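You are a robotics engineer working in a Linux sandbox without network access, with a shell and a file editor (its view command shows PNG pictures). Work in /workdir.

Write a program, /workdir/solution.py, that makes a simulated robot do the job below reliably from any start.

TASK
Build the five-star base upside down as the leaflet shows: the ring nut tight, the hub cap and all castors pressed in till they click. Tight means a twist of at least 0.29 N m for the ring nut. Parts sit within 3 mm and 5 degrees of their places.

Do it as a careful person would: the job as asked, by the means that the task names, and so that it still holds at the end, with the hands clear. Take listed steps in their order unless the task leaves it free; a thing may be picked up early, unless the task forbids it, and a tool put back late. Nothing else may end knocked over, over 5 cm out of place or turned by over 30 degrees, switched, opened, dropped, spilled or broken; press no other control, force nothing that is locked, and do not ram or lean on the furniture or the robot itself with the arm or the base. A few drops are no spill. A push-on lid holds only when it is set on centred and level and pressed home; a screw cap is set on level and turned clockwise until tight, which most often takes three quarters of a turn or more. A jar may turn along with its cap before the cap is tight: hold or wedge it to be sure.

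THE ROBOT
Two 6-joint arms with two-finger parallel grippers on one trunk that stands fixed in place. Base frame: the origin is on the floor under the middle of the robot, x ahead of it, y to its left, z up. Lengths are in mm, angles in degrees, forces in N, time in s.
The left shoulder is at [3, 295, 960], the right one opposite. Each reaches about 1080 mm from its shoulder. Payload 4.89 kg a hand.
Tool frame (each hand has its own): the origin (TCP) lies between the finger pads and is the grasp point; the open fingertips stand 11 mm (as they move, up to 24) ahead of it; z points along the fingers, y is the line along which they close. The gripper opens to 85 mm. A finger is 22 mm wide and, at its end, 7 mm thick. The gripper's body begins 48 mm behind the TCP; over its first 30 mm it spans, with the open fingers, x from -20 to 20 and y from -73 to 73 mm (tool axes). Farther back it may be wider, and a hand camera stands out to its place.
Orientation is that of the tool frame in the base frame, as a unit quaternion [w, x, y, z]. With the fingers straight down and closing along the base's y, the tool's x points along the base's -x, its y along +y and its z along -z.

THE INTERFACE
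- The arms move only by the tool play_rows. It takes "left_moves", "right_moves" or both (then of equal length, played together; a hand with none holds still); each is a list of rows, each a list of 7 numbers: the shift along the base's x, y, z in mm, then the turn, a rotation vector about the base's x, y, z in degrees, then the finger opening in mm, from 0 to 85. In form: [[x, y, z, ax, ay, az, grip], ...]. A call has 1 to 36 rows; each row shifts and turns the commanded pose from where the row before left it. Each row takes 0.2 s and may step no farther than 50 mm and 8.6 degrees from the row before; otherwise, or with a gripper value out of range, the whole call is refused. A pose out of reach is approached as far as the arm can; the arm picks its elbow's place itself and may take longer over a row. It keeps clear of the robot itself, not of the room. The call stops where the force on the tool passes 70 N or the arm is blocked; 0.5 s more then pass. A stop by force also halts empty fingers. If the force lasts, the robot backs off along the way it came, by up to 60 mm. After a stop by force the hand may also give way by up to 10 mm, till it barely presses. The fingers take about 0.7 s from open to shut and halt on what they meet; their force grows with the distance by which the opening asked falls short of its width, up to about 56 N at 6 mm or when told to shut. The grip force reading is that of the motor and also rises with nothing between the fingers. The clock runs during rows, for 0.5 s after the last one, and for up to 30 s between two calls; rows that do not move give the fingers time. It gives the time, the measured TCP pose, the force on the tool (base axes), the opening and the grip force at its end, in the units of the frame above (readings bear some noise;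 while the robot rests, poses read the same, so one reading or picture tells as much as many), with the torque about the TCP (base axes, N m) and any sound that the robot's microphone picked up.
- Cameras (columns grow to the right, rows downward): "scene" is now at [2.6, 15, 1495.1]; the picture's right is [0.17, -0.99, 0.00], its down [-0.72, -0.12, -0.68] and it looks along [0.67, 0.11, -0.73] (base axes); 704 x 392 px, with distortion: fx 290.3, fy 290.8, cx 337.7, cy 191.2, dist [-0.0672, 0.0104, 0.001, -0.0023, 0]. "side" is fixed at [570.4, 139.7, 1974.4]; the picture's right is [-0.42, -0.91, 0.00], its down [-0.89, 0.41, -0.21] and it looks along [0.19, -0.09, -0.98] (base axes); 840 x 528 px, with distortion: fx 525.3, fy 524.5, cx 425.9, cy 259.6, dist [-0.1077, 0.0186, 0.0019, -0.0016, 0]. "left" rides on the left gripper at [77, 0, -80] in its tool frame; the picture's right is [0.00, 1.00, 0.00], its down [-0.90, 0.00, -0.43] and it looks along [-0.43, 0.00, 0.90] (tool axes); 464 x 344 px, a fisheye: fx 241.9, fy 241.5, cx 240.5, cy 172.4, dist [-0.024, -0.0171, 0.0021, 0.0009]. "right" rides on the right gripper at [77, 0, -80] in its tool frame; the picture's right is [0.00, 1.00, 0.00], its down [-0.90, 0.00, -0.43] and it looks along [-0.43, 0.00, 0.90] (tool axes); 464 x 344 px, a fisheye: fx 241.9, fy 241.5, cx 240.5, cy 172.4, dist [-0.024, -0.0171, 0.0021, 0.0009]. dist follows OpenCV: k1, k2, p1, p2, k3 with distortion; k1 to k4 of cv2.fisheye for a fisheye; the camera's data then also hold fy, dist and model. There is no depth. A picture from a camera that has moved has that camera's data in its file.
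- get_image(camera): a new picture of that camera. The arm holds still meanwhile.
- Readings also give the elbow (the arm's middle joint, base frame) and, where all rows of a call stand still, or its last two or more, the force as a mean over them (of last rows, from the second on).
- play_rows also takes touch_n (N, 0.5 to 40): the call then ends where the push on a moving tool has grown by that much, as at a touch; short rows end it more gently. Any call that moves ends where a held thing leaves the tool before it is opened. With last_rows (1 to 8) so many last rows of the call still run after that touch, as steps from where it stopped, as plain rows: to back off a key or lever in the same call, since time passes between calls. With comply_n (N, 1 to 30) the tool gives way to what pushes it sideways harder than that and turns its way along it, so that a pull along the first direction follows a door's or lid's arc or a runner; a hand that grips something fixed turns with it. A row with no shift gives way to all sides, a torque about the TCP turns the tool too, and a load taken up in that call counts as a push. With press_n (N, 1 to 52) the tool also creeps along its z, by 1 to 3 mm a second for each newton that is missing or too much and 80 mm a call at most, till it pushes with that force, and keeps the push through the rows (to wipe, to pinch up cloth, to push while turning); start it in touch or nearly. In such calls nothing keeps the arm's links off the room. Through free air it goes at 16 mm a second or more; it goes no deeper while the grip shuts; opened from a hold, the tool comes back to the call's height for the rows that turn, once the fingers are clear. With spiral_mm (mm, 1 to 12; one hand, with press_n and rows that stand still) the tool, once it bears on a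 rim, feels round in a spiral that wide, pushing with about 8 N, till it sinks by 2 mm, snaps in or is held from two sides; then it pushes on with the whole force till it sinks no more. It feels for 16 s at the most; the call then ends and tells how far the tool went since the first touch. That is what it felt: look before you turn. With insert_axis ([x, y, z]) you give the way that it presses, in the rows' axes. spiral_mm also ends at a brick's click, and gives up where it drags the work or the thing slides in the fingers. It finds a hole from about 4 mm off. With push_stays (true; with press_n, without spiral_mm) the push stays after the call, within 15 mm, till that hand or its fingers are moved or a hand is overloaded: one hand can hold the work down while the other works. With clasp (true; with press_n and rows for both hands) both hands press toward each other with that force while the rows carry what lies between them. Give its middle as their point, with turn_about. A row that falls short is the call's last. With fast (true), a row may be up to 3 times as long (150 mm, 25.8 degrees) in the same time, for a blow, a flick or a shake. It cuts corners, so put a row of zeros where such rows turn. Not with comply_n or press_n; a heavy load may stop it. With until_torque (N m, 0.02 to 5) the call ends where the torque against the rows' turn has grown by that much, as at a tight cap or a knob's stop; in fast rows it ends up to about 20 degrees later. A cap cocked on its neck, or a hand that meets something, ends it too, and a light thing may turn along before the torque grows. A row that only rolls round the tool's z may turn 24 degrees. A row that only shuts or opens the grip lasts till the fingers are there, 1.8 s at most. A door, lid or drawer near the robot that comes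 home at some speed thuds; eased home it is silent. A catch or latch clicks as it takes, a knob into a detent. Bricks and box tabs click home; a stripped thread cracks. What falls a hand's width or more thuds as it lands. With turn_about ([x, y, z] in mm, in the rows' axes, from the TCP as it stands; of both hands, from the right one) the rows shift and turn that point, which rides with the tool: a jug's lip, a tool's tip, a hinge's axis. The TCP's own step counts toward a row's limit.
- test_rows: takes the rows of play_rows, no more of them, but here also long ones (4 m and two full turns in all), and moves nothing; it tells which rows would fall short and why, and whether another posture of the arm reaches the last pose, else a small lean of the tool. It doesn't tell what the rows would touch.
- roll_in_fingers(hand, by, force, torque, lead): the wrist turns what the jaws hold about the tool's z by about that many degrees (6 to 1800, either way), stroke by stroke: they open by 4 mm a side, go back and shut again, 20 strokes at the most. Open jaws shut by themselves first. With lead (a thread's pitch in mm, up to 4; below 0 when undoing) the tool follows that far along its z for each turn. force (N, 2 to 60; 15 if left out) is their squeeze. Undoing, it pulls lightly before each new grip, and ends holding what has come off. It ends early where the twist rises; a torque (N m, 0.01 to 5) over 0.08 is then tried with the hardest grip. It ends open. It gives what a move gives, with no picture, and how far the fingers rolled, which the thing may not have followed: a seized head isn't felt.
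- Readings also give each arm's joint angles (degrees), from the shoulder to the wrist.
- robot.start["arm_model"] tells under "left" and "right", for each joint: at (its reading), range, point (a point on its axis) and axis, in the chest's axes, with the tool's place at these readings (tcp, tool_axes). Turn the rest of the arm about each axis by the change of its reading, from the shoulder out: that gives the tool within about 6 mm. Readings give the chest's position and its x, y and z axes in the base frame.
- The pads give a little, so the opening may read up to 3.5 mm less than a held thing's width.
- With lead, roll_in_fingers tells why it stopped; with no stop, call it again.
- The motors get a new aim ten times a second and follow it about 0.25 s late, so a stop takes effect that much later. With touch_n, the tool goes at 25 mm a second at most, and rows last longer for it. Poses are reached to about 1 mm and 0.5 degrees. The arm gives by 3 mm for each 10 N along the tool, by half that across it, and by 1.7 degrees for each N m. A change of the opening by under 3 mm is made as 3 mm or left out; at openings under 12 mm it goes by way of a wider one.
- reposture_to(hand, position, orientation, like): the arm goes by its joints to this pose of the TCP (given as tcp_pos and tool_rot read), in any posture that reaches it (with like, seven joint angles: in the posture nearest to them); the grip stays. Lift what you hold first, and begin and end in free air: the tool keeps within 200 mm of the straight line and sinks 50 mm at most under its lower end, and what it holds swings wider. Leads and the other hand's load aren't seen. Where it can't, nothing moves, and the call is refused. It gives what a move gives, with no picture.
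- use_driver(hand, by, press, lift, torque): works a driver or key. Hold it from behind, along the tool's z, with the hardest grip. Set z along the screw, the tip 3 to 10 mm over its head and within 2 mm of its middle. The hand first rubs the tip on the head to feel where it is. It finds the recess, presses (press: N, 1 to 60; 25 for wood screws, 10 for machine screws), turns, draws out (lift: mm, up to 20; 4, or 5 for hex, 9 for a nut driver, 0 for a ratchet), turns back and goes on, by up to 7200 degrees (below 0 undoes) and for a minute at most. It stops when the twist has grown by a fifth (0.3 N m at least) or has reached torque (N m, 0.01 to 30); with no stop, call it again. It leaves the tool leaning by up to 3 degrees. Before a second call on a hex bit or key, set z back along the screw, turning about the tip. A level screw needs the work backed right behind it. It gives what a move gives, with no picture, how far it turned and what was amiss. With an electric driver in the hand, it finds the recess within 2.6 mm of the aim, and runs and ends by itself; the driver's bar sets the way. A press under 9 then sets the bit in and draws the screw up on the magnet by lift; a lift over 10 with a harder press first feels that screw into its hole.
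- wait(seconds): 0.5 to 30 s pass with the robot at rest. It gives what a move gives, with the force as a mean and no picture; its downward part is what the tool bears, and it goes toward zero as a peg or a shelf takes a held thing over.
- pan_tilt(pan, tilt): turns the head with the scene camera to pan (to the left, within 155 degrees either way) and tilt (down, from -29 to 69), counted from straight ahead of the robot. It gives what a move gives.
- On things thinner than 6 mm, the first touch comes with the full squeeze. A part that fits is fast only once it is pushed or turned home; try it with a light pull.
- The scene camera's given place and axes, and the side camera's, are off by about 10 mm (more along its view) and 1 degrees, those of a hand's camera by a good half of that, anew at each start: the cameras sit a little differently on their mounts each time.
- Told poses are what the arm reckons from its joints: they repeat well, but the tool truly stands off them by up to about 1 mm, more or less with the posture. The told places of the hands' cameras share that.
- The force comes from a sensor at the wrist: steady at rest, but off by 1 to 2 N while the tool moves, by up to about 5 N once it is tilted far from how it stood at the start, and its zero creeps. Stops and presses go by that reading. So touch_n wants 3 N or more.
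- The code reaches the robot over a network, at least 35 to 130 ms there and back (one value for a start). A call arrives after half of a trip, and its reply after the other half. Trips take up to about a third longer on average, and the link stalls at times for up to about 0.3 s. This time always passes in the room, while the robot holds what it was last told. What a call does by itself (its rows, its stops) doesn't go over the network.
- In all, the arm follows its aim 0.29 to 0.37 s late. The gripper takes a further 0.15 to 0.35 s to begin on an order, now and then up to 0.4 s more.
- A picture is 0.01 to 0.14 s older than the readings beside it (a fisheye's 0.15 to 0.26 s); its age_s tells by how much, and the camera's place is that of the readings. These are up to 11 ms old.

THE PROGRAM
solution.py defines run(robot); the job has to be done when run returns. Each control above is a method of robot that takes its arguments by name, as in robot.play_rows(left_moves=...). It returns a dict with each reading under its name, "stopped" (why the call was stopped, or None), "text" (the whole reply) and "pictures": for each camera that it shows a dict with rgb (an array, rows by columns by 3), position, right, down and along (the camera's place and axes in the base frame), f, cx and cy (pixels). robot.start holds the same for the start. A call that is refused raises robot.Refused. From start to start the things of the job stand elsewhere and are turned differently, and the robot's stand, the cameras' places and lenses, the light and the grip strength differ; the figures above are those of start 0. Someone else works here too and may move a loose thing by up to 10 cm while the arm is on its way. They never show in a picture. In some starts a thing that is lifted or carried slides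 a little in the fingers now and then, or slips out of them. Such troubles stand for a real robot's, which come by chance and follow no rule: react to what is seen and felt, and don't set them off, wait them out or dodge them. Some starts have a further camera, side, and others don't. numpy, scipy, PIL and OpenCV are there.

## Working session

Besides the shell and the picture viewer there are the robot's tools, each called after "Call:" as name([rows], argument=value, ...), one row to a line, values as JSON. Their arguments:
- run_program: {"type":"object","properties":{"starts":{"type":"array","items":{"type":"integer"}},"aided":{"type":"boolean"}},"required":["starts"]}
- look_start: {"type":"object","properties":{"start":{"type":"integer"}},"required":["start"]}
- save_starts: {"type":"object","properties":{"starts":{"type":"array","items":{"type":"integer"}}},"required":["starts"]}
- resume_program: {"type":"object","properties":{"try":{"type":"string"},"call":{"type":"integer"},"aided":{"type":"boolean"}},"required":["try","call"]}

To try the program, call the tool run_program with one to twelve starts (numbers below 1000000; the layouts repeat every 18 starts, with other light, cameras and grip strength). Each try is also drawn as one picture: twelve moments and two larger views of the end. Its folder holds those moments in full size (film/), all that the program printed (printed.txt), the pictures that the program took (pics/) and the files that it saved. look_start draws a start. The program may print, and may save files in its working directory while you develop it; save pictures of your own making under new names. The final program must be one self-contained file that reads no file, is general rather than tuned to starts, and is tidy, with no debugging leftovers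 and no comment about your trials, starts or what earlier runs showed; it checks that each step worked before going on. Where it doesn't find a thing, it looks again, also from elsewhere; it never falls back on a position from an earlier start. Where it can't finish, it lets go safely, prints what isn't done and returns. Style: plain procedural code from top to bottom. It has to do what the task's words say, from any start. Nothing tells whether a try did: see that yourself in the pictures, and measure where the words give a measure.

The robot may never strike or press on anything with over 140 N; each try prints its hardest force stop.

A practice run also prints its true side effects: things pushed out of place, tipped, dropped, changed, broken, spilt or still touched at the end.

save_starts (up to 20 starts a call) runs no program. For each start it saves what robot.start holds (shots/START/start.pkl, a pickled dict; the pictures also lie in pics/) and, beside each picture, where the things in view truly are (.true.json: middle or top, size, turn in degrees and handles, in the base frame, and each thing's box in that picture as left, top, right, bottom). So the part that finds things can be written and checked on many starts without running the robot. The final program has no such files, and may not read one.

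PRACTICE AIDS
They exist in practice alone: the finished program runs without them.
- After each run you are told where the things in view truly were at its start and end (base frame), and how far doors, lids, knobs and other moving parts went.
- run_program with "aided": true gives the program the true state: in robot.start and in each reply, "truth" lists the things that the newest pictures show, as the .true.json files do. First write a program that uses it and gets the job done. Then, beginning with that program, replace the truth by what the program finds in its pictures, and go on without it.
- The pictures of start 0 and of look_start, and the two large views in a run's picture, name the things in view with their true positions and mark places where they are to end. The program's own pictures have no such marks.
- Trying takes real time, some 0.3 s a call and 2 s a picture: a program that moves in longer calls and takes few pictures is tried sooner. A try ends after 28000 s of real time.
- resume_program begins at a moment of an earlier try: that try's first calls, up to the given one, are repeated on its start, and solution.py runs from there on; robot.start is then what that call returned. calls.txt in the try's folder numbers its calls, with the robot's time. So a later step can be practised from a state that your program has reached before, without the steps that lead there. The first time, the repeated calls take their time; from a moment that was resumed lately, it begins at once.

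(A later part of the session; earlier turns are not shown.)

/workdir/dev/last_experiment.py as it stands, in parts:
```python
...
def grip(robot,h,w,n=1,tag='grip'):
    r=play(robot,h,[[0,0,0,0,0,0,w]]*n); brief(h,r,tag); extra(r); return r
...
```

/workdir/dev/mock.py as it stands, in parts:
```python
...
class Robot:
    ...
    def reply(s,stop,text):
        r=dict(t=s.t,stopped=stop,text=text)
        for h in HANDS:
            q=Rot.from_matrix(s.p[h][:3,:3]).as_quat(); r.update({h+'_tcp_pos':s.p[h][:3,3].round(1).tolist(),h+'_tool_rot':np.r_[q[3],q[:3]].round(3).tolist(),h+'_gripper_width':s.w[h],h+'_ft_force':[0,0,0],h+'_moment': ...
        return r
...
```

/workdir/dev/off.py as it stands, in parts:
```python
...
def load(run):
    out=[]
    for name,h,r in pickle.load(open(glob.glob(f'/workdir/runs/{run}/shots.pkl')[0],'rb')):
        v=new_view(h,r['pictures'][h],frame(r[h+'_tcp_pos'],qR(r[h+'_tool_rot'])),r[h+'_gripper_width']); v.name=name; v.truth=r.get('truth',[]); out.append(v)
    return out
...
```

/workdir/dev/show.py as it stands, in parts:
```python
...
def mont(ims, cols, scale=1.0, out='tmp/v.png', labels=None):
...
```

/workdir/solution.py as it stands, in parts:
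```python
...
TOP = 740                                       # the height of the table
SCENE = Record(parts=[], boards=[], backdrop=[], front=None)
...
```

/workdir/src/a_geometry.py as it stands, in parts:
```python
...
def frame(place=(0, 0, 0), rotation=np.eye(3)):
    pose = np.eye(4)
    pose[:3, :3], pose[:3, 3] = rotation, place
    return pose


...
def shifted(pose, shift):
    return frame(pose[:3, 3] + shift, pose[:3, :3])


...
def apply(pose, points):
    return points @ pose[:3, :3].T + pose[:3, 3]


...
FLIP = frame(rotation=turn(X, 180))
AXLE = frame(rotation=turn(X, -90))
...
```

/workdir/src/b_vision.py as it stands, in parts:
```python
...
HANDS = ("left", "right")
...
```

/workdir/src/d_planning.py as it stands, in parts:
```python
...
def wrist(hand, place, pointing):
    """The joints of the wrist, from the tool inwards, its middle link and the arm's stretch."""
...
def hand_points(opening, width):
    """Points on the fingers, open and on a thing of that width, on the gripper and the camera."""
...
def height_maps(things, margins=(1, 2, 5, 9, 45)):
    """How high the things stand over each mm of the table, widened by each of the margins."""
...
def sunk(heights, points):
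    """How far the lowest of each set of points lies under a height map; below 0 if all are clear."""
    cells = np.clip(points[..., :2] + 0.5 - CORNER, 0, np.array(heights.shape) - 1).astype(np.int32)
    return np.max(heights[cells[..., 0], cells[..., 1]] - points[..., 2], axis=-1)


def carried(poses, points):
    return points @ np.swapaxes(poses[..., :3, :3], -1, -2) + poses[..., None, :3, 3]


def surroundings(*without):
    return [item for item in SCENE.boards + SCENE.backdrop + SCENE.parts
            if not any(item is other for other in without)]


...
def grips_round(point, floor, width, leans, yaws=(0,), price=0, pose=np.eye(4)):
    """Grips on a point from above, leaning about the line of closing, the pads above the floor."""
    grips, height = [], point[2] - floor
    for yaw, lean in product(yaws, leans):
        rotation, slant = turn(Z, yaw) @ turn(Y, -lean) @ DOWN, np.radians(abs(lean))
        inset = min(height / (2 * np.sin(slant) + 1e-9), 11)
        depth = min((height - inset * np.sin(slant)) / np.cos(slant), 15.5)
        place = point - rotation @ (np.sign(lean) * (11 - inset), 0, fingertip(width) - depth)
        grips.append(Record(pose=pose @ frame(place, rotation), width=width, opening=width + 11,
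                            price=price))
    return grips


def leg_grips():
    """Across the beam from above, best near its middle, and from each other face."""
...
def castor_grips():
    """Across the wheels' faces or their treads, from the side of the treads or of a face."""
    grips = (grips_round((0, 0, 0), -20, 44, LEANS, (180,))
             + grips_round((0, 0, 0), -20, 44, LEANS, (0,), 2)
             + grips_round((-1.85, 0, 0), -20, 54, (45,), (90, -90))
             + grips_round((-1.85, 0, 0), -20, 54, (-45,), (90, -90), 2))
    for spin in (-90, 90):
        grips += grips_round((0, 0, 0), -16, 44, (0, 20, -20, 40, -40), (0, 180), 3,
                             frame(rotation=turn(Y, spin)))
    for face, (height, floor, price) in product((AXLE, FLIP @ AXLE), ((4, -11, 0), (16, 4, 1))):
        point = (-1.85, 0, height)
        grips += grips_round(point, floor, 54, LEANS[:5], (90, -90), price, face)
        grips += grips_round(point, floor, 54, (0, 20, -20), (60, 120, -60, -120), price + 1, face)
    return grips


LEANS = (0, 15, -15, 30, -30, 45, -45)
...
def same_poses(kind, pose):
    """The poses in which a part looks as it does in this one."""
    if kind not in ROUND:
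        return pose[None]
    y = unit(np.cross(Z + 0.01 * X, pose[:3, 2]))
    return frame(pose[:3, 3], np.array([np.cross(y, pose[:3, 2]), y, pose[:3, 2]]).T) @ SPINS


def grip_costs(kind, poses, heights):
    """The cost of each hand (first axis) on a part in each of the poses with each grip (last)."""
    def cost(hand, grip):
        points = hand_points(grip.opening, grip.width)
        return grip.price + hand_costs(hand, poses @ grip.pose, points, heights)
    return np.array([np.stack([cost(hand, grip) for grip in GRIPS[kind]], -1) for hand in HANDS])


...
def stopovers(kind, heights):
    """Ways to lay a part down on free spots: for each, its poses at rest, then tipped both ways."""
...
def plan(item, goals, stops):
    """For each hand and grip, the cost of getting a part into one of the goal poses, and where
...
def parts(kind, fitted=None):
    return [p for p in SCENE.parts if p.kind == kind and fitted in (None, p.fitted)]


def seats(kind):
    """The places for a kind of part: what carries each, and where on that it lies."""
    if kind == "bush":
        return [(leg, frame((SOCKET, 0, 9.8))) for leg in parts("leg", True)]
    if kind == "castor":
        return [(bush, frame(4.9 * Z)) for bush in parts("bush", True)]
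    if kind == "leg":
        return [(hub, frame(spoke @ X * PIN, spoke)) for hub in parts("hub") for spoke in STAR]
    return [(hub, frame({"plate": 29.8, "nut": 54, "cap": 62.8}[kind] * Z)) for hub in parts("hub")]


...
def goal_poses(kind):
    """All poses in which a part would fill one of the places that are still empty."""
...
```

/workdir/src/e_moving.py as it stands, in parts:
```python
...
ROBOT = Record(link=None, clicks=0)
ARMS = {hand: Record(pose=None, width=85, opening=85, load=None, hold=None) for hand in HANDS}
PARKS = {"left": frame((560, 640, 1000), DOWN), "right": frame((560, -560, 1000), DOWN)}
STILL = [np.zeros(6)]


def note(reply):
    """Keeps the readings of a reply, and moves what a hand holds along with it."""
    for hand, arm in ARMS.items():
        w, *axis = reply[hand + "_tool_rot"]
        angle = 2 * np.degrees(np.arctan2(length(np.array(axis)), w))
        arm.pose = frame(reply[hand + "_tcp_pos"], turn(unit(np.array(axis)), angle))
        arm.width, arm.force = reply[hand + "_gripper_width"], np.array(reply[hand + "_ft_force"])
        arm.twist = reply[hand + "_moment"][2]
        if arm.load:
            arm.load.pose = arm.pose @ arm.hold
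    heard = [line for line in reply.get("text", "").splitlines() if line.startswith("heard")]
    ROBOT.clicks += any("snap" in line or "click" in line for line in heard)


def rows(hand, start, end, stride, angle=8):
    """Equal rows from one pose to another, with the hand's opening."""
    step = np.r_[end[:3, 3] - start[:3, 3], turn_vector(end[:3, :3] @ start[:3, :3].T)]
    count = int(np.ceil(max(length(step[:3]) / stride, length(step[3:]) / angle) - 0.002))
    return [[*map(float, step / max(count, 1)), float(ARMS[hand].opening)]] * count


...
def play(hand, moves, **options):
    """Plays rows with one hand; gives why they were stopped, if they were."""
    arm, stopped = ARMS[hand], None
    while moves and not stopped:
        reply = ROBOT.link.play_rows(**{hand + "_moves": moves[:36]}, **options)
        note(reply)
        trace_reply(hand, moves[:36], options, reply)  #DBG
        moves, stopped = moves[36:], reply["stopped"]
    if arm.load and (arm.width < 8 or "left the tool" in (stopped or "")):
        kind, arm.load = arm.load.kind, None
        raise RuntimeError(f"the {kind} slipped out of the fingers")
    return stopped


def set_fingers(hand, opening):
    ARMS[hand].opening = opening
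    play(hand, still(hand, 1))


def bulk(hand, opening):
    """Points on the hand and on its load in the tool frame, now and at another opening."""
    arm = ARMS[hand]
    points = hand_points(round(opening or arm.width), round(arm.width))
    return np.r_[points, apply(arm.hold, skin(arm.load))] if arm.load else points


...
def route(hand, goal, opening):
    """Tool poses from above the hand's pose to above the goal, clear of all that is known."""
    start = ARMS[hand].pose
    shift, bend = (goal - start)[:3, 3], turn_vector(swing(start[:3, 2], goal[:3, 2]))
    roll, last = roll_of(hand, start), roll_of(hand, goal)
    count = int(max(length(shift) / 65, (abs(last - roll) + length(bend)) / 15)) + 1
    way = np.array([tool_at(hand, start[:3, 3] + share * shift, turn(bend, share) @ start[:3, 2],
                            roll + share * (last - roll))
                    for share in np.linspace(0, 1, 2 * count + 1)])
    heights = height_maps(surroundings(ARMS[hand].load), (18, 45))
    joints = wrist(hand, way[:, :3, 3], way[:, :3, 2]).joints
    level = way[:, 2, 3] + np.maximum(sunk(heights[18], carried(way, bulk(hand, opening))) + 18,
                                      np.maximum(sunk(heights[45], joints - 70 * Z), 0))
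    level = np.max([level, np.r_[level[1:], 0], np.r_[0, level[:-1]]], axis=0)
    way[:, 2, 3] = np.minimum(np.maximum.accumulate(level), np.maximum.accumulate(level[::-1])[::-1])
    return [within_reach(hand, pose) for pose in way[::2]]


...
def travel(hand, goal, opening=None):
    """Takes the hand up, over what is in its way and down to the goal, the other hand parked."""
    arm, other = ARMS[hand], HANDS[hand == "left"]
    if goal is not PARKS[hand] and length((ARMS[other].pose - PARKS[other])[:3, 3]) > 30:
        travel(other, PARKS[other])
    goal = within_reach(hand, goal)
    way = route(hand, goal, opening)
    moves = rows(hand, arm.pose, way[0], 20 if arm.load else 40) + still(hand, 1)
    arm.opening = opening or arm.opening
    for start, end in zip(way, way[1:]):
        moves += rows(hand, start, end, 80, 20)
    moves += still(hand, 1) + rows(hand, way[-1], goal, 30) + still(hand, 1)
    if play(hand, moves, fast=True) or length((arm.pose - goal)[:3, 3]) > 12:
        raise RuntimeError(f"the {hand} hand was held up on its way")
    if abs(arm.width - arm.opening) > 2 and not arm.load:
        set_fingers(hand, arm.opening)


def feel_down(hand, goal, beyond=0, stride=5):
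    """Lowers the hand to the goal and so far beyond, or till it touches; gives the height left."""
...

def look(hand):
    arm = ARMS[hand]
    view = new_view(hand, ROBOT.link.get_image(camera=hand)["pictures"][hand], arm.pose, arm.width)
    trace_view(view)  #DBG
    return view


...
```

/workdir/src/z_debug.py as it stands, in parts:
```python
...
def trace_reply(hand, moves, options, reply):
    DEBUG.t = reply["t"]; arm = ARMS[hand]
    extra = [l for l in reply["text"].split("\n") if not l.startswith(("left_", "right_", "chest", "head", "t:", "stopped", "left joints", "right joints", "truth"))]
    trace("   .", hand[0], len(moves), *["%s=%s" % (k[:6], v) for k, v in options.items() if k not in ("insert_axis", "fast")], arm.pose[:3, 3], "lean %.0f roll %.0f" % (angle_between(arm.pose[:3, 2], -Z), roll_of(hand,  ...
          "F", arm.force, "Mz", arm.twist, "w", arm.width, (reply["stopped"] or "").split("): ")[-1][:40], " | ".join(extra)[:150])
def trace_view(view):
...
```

```bash
cd /workdir && cat > tmp/t34.py <<'E'
import sys; sys.argv=['','14']
exec(open('tmp/t10.py').read())
p=parts('castor',False)[0]; h=height_maps(surroundings(p)); g=grip_costs('castor',same_poses('castor',p.pose),h).min(1)
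w=plan(p,goal_poses('castor'),2); w0=plan(p,goal_poses('castor'),0)
print('pick',np.argwhere(np.isfinite(g)).tolist(),'ahead',np.isfinite(w.ahead).sum(),'direct',np.argwhere(np.isfinite(w0.ahead)).tolist(),len(stopovers('castor',h)), goal_poses('castor')[0][:3,3], p.pose)
im=np.clip((height_maps(surroundings(),(1,))[1][800:200:-1,1500:400:-1].astype(int)-740)*2.5+40,0,255).astype(np.uint8); mont([im],1)
E
python3 tmp/t34.py
```

```text
14 ['castor [962.5 -24.1 766.9] z[-0.01 -1.    0.03] yaw 179.2']
14 site [190.  291.5] 2 (0.2s) hub l 0.0 leg: l0(0>0) l0(0>0) l0(0>0) l1(0>0) l1(0>0) [4s]
   plate: l3(30>30) [0s] nut: l1(15>15) [0s] cap: l2(12>45) [0s]
   bush: r0(0>0) l0(0>0) l0(0>0) r1(15>15) l3(30>30) [2s]
   castor: r5(59>45) r*12(0>0) l4(45>45) r*12(1>0) l4(45>45) l*14(30>30) l4(45>45) STUCK1 [14s]
pick [] ahead 206 direct [[0, 0], [0, 1], [0, 2], [0, 3], [0, 4], [0, 5], [0, 6], [0, 7], [0, 8], [0, 9], [0, 10], [0, 11], [0, 12], [0, 13], [0, 14], [0, 15], [0, 16], [0, 17], [1, 3], [1, 4], [1, 5], [1, 6], [1, 10], [1, 11], [1, 12], [1, 13], [1, 14], [1, 15], [1, 16], [1, 17]] 168 [588.35 414.62 811.1 ] [[ -0.98  -0.22  -0.01 962.48]
 [  0.01  -0.03  -1.   -24.14]
 [  0.22  -0.98   0.03 766.95]
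 [  0.     0.     0.     1.  ]]
```

View /workdir/tmp/v.png

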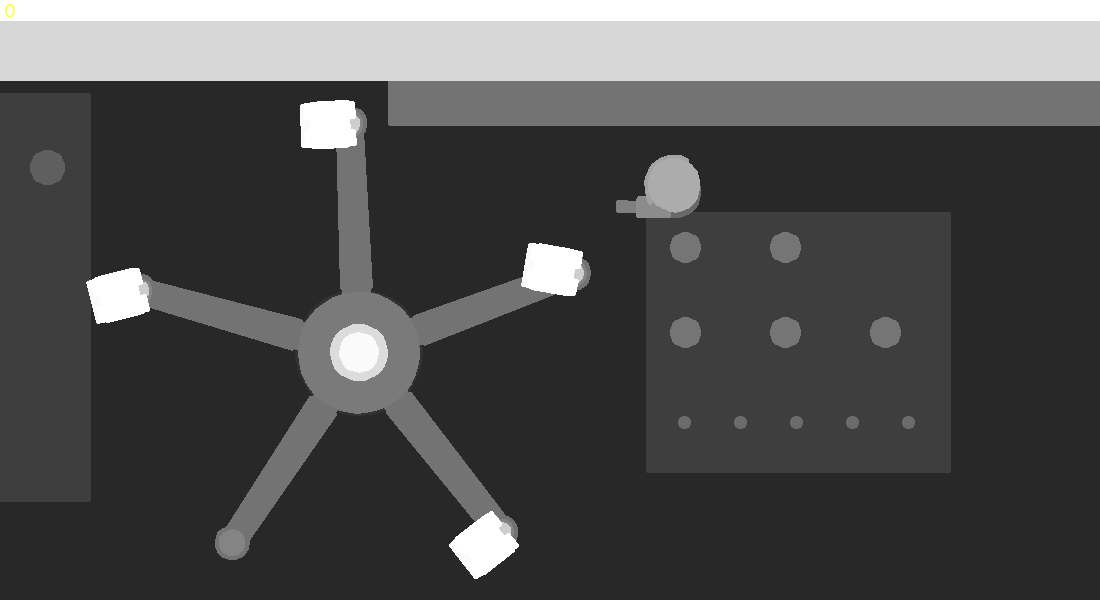

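```bash
cd /workdir && python3 - <<'E'
p='src/d_planning.py'; s=open(p).read()
old=s[s.index("    for face, (height, floor, price) in product((AXLE"):s.index("    return grips\n\n\nLEANS")]
new='''    for face in (AXLE, FLIP @ AXLE):
        for height, floor, price in ((4, -11, 0), (16, 4, 1)):
            point = (-1.85, 0, height)
            grips += grips_round(point, floor, 54, LEANS[:5], (90, -90), price, face)
            grips += grips_round(point, floor, 54, (0, 20, -20), (60, 120, 240, 300), price + 1, face)
        grips += grips_round((-1, 0, 19), 10, 53, (20, -20, 35, -35), (0, 45, 135, 180, 225, 315),
                             4, face)
'''
s=s.replace(old,new)
open(p,'w').write(s)

p='src/e_moving.py'; s=open(p).read()
s=s.replace('''ARMS = {hand: Record(pose=None, width=85, opening=85, load=None, hold=None) for hand in HANDS}
''','''# For each arm: its readings, the opening asked for, the one with which it lets go, what it holds
# and the pose of that in the tool frame.
ARMS = {hand: Record(pose=None, width=85, twist=0, opening=85, wide=85, load=None, hold=None)
        for hand in HANDS}
''').replace('''STILL = [np.zeros(6)]
''','').replace('''        arm.width, arm.force = reply[hand + "_gripper_width"], np.array(reply[hand + "_ft_force"])
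        arm.twist = reply[hand + "_moment"][2]
''','''        arm.width, arm.twist = reply[hand + "_gripper_width"], reply[hand + "_moment"][2]
''').replace('''        kind, arm.load = arm.load.kind, None
        raise RuntimeError(f"the {kind} slipped out of the fingers")
''','''        lost, arm.load = arm.load, None
        forget(lost)
        raise RuntimeError(f"the {lost.kind} slipped out of the fingers")
''')
old=s[s.index("    heights = height_maps(surroundings(ARMS[hand].load), (18, 45))"):s.index("    level = np.max([level")]
new='''    heights = height_maps(surroundings(ARMS[hand].load), (18, 45))
    if count > 2 and not ARMS[hand].load:       # high enough for parts that aren't known
        heights[18] = np.maximum(heights[18], TOP + 72)
    joints = wrist(hand, way[:, :3, 3], way[:, :3, 2]).joints
    level = way[:, 2, 3] + np.maximum(sunk(heights[18], carried(way, bulk(hand, opening))) + 24,
                                      np.maximum(sunk(heights[45], joints - 70 * Z), 0))
'''
s=s.replace(old,new)
s=s.replace("moves += rows(hand, start, end, 80, 20)","moves += rows(hand, start, end, *((35, 9) if arm.load else (80, 20)))")
s=s.replace('''def look(hand):''','''def grasp(hand, tool, grip):
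    """Comes down to the tool pose and shuts the fingers on what is there."""
    arm = ARMS[hand]
    points = apply(tool, hand_points(grip.opening, grip.opening))
    above = sunk(height_maps(surroundings(), (9,))[9], points) + 6
    travel(hand, shifted(tool, above * Z), grip.opening)
    if feel_down(hand, tool) > 3:
        raise RuntimeError("the fingers met something on their way down")
    arm.wide, arm.idle_twist = grip.opening, arm.twist
    set_fingers(hand, 0)
    if not -6 < arm.width - grip.width < 4:
        release(hand)
        raise RuntimeError("the part wasn't between the fingers")


def release(hand):
    """Opens the fingers and draws them back."""
    arm = ARMS[hand]
    arm.load = None
    set_fingers(hand, arm.wide)
    play(hand, rows(hand, arm.pose, arm.pose @ frame(-25 * Z), 25))


def look(hand):''')
open(p,'w').write(s)

p='src/d_planning.py'; s=open(p).read()
s=s.replace('''def seats(kind):''','''def forget(item):
    SCENE.parts = [p for p in SCENE.parts if p is not item]


def seats(kind):''')
open(p,'w').write(s)
p='src/z_debug.py'; s=open(p).read()
s=s.replace('"F", arm.force,','"F", np.array(reply[hand + "_ft_force"]),')
open(p,'w').write(s)
E
python3 tmp/t10.py 14; cat runs/010_start15/log.txt | grep -v "^ *[0-9.]* *\. " | grep -v view | head -70
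```

```text
14 site [190.  291.5] 2 (0.2s) hub l 0.0 leg: l0(0>0) l0(0>0) l0(0>0) l1(0>0) l1(0>0) [4s]
   plate: l3(30>30) [0s] nut: l1(15>15) [0s] cap: l2(12>45) [0s]
   bush: r0(0>0) l0(0>0) l0(0>0) r1(15>15) l3(30>30) [2s]
   castor: r5(59>45) r*12(0>0) l4(45>45) r*12(1>0) l4(45>45) l*14(30>30) l4(45>45) r*21(26>35) r4(45>45) [19s]
  33.5 calibrated right 4 0.85 hub [812.4 126.8 776.7] z[-0. -0.  1.] yaw 68.4 [3.2 0.4 2.4] [ 0.3  0.  -0.2]
  49.1 calibrated left 4 0.88 hub [812.3 128.9 776.7] z[-0. -0.  1.] yaw 68.9 [ 0.9 -1.8 -6.9] [ 0.5  0.1 -0.5]
  49.1 stock 0 {'hub': 1, 'plate': 1, 'leg': 5, 'castor': 5, 'nut': 1, 'bush': 5, 'cap': 1}
  49.1 choice left 0.0 True hub [813.7 128.4 776.7] z[ 0. -0.  1.] yaw 68.2
  70.9 inspect 0.83 hub [812.1 128.5 776.7] z[-0. -0.  1.] yaw 68.9 moved [-1.6  0.1  0. ] [ 0.  -0.   0.8]
  70.9 pick left 0.0 True 90
  87.3 inspect 0.82 hub [738.7 151.9 776.7] z[-0. -0.  1.] yaw 88.0 moved [ 0.3  0.3 -0. ] [0.1 0.3 0.1]
  87.3 choice left 0.0 True leg [701.9 448.6 764. ] z[ 0. -0.  1.] yaw 0.4
  93.0 inspect 0.83 leg [702.7 448.3 764. ] z[ 0. -0.  1.] yaw 0.6 moved [ 0.9 -0.8  0. ] [-0.   0.   0.3]
  93.0 pick left 0.0 True 0
 102.1 hold 0.86 moved [-0.4  0.5  0.2] [0.3 0.  0. ]
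 102.1 base 0.84 moved [ 0.1 -0.9  0. ] [-0.   0.  -0.1]
 102.1 carrier 0.84 moved [ 0. -0.  0.] [-0.  0. -0.]
 107.6 left -0.0 [ 0.  -0.5]
 111.6 base 0.84 moved [ 0.1 -0.4  0. ] [-0.  -0.   0.1]
 111.6 confirm 0.89 moved [-0.3  0.3 -0.2] [ 0.  -0.  -0.3]
 111.6 choice left 0.1 True leg [703.8 510.1 764. ] z[0. 0. 1.] yaw 0.2
 117.1 inspect 0.85 leg [702.6 510.2 763.9] z[ 0. -0.  1.] yaw 0.6 moved [-1.2 -0.8 -0. ] [ 0.  -0.   0.5]
 117.1 pick left 0.1 True 0
 126.5 hold 0.92 moved [0.2 0.5 0.5] [0.3 0.  0. ]
 126.5 base 0.91 moved [-1.2  0.8  0. ] [0.  0.  0.2]
 126.5 carrier 0.78 moved [ 0.1 -0.2  0. ] [ 0.   0.  -0.1]
 132.0 left -0.2 [-0.3  0.2]
 135.8 base 0.83 moved [-0.3  0.2  0. ] [ 0.  -0.  -0.1]
 135.8 confirm 0.95 moved [-0.   0.  -0.3] [ 0.  -0.   0.2]
 135.8 choice left 0.3 True leg [703.2 572.  764. ] z[0. 0. 1.] yaw 0.2
 142.1 inspect 0.79 leg [702.5 572.2 763.9] z[ 0. -0.  1.] yaw 0.6 moved [-0.7 -0.6 -0. ] [ 0.  -0.   0.5]
 142.1 pick left 0.3 True 0
 151.1 hold 0.84 moved [-1.1  0.2 -0.2] [0.1 0.2 0. ]
 151.1 base 0.88 moved [ 2.   0.6 -0. ] [-0.   0.  -0.1]
 151.1 carrier 0.8 moved [0.1 0.1 0. ] [0. 0. 0.]
 156.6 left 0.0 [0.5 0.1]
 159.8 base 0.85 moved [ 0.3 -0.8 -0. ] [-0.   0.  -0.1]
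 159.8 confirm 0.85 moved [ 0.6  0.2 -0.5] [ 0.2 -0.1  0. ]
 159.8 choice left 0.5 True leg [702.6 634.2 764. ] z[0. 0. 1.] yaw 0.1
 165.2 inspect 0.87 leg [702.4 634.1 763.9] z[ 0. -0.  1.] yaw 0.6 moved [-0.2 -1.1 -0. ] [ 0.  -0.   0.5]
 165.2 pick left 0.5 True 0
 174.8 hold 0.94 moved [ 0.  -0.7  0.3] [-0.3  0.  -0.2]
 174.8 base 0.91 moved [-1.9  1.9  0. ] [0.  0.  0.3]
 174.8 carrier 0.84 moved [-0.1 -0.2  0. ] [ 0.  -0.  -0.4]
 180.3 left -0.1 [ 0.6 -0.2]
 184.1 base 0.89 moved [0.2 0.4 0. ] [ 0.  -0.  -0.1]
 184.1 confirm 0.99 moved [-0.1  0.3 -0.1] [-0.1 -0.   0.3]
 184.1 choice left 2.1 True leg [702.1 696.4 763.9] z[ 0. -0.  1.] yaw 0.2
 190.5 inspect 0.87 leg [702.3 696.  763.9] z[0. 0. 1.] yaw 0.6 moved [ 0.2 -1.2 -0. ] [-0.  -0.   0.4]
 190.5 pick left 2.1 True 4
 201.5 hold 0.76 moved [-0.5 -0.8 -0.2] [-0.3  0.  -0.4]
 201.5 base 0.86 moved [ 1.4 -0.9 -0. ] [-0.  0.  0.]
 201.5 carrier 0.79 moved [0.3 0.2 0. ] [-0.  0. -0.]
 207.0 left -0.2 [0.2 0. ]
 210.2 base 0.87 moved [ 0.4  0.8 -0. ] [-0. -0.  0.]
 210.2 confirm 0.85 moved [ 0.1 -0.7 -0.1] [-0.3  0.2 -0.4]
 210.2 choice left 0.9 True plate [913.5 656.  758. ] z[ 0. -0.  1.] yaw 0.8
 217.2 inspect 0.92 plate [913.7 654.3 757.9] z[-0. -0.  1.] yaw 1.0 moved [ 0.2 -1.6 -0. ] [ 0.  -0.   0.3]
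 217.2 pick left 0.9 True 0
 226.1 hold 0.83 moved [ 0.4  0.8 -0.1] [-0.4 -0.3 -0. ]
 226.1 base 0.89 moved [-1.7 -1.6 -0. ] [ 0. -0. -0.]
 226.1 carrier 0.95 moved [-0.2  0.1  0. ] [ 0. -0.  0.]
 233.2 left 0.1 [0.6 0.3]
 236.8 base 0.87 moved [ 0.8  0.2 -0. ] [ 0.  -0.  -0.2]
 236.8 confirm 0.9 moved [0.1 0.5 0.2] [ 0.1  0.  -0.1]
 236.8 choice left 0.0 True nut [897.2 367.4 748.9] z[ 0. -0.  1.] yaw -4.6
 242.1 inspect 0.73 nut [896.1 366.  748.9] z[ 0. -0.  1.] yaw -6.1 moved [-1.1 -1.5  0. ] [ 0.  -0.  -1.5]
 242.1 pick left 0.0 True 0
 250.1 hold 0.46 moved [1.6 0.1 0.5] [0.  0.3 0. ]
 250.1 base 0.83 moved [-0.9 -0.3 -0. ] [ 0.  -0.   0.1]
 250.1 carrier 0.88 moved [ 0.1  0.  -0. ] [-0. -0.  0.]
 254.8 left 2.0 [ 0.2 -0.4]
 257.8 base 0.86 moved [ 0.7  0.1 -0. ] [ 0.  -0.  -0.1]
 257.8 confirm 0.79 moved [-0.6 -0.1  0.1] [ 0.  -0.1  0. ]
```

```bash
cd /workdir && awk '$1>257 && $1<345' runs/010_start15/log.txt | cut -c1-200 | head -64
```

```text
 257.8    . l 5 [743.8 150.5 871.6] lean 0 roll -4 F [-0.1  0.5 -0.5] Mz -0.02 w 84.8  
 257.8    view 47 left
 257.8 base 0.86 moved [ 0.7  0.1 -0. ] [ 0.  -0.  -0.1]
 257.8 confirm 0.79 moved [-0.6 -0.1  0.1] [ 0.  -0.1  0. ]
 261.7    . l 15 [738.4 151.9 840.8] lean 0 roll 156 F [-0.3  1.   0.4] Mz 0.01 w 70.0  
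 263.8    . l 7 touch_=5 [738.  151.7 810. ] lean 0 roll 156 F [0.1 0.7 0.1] Mz 0.0 w 70.0  
 265.9    . l 1 [738.2 151.8 810.3] lean 0 roll 156 F [0.2 0.5 0. ] Mz 0.01 w 55.6  
 269.7    . l 13 press_=8 until_=0.18 [738.2 151.2 808.5] lean 0 roll -156 F [-0.9 -0.7  8.1] Mz 0.05 w 55.6  
 269.7 stroke 312 None
 271.3    . l 1 [738.2 151.2 808.5] lean 0 roll -156 F [0.3 0.8 0.1] Mz -0.01 w 70.4  
 274.6    . l 13 [738.3 151.7 805.2] lean 0 roll 156 F [-0.5  0.4 -0.4] Mz -0.01 w 70.4  
 275.5    . l 1 [738. 152. 811.] lean 0 roll 156 F [-0.1  0.5  0.2] Mz -0.01 w 70.4  
 277.6    . l 1 [738.1 152.1 810.9] lean 0 roll 156 F [0.  0.5 0.1] Mz -0.01 w 54.1  
 281.3    . l 13 press_=8 until_=0.18 [737.9 151.1 809.2] lean 0 roll -156 F [-4.8 -0.9  8.9] Mz 0.04 w 54.1  
 281.3 stroke 624 None
 283.0    . l 1 [737.9 151.1 809.2] lean 0 roll -156 F [0.1 0.3 0.2] Mz -0.01 w 70.0  
 286.3    . l 13 [738.1 151.9 805.2] lean 0 roll 156 F [ 0.5  0.4 -0.2] Mz -0.01 w 70.0  
 287.1    . l 1 [738.1 152.1 811.4] lean 0 roll 156 F [-0.2  0.9 -0.4] Mz -0.01 w 70.0  
 289.2    . l 1 [737.9 151.9 811.6] lean 0 roll 156 F [ 0.4  0.3 -0.1] Mz -0.02 w 55.9  
 298.7    . l 36 press_=8 until_=0.18 [737.8 151.3 809.9] lean 0 roll -154 F [-4.3 -2.2  7. ] Mz 0.02 w 55.9  
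 298.7 stroke 933 None
 300.4    . l 1 [737.8 151.3 809.9] lean 0 roll -154 F [0.3 0.4 0. ] Mz -0.01 w 70.4  
 303.5    . l 12 [738.2 151.9 806. ] lean 0 roll 134 F [0.  0.4 0.3] Mz -0.01 w 70.4  
 304.8    . l 3 [738.3 151.7 811.6] lean 0 roll 156 F [ 0.3  0.7 -0.5] Mz -0.01 w 70.4  
 306.9    . l 1 [738.1 151.8 811.8] lean 0 roll 156 F [ 0.5  0.7 -0.3] Mz 0.01 w 55.6  
 311.4    . l 36 press_=8 until_=0.18 [739.2 151.9 811.1] lean 0 roll 7 F [0.6 1.  0.1] Mz -0.25 w 55.6 the torque grew by the amount asked; the 
 311.4 stroke 1083 stopped in row 18 (left hand): the torque grew by the amount asked; the commanded pose is now the measured one
 312.6    . l 3 press_=20 [739.2 151.9 811. ] lean 0 roll 5 F [-5.8  2.8 20.4] Mz 0.49 w 55.6  
 313.9    . l 3 press_=20 [739.2 151.9 811. ] lean 0 roll 5 F [-5.7  2.8 20.1] Mz 0.4 w 55.6  
 315.2    . l 3 press_=20 [739.2 151.8 811. ] lean 0 roll 3 F [-5.5  1.9 20.9] Mz 0.73 w 55.6  
 316.4    . l 3 press_=20 [739.2 151.8 810.9] lean 0 roll 3 F [-5.8  2.  20.7] Mz 0.59 w 55.6  
 318.7    . l 1 [739.2 151.8 810.9] lean 0 roll 3 F [-0.2  0.7 -0.2] Mz -0.01 w 70.4  
 318.7 choice left 0.0 True cap [869.5 527.7 759.5] z[-0.  0.  1.] yaw -0.2
 321.8    . l 11 [869.8 528.8 827.5] lean 0 roll 41 F [-0.2  1.  -0.4] Mz 0.0 w 85.2  
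 321.8    view 48 left
 323.9    . l 7 [875.9 529.4 828.8] lean 0 roll -2 F [-0.2  0.4 -0.4] Mz -0.01 w 85.2  
 323.9    view 49 left
 323.9 inspect 0.87 cap [868.9 526.  759.5] z[-0.  0.  1.] yaw -0.2 moved [-0.6 -1.7 -0. ] [ 0. -0.  0.]
 323.9 pick left 0.0 True 0
 325.8    . l 5 [868.9 526.5 797.5] lean 0 roll -2 F [0.3 0.8 0.4] Mz 0.0 w 48.5  
 327.2    . l 4 touch_=5 [868.6 525.5 783.8] lean 0 roll -2 F [0.5 0.5 0.3] Mz 0.01 w 48.5  
 329.3    . l 1 [868.6 525.5 784. ] lean 0 roll -2 F [0.4 0.3 0.4] Mz 0.0 w 37.2  
 332.2    . l 11 [771. 141. 868.] lean 0 roll -6 F [-0.2  0.8  0.1] Mz 0.0 w 37.2  
 332.2    view 50 left
 332.2 hold 0.68 moved [0.2 0.  0.1] [-0.   0.2 -0. ]
 332.2 base 0.86 moved [-0.3 -0.2 -0. ] [ 0. -0.  0.]
 332.2 carrier 0.82 moved [-0.2 -0.1  0. ] [0. 0. 0.]
 334.1    . l 5 [737.5 152.  853.6] lean 0 roll -7 F [0.4 0.1 0.2] Mz 0.01 w 37.2  
 335.8    . l 8 touch_=5 [737.9 151.1 847.4] lean 0 roll -6 F [-0.4  0.8 -0.1] Mz 0.01 w 37.2 the force on the tool changed by as much 
 342.6    . l 3 press_=10 spiral=4 [735.7 150.3 839.6] lean 1 roll -6 F [-2.  -0.1  0.6] Mz -0.01 w 37.2 it sank and bears again, or is held from the left tool went since the first touch: [-2.2, -1.1,
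 342.6 left 1.8 [-2.  -1.1]
 344.2    . l 5 press_=25 [735.5 150.3 838.2] lean 1 roll -6 F [-8.7  3.5 23.6] Mz 0.01 w 37.2  heard: snap
```

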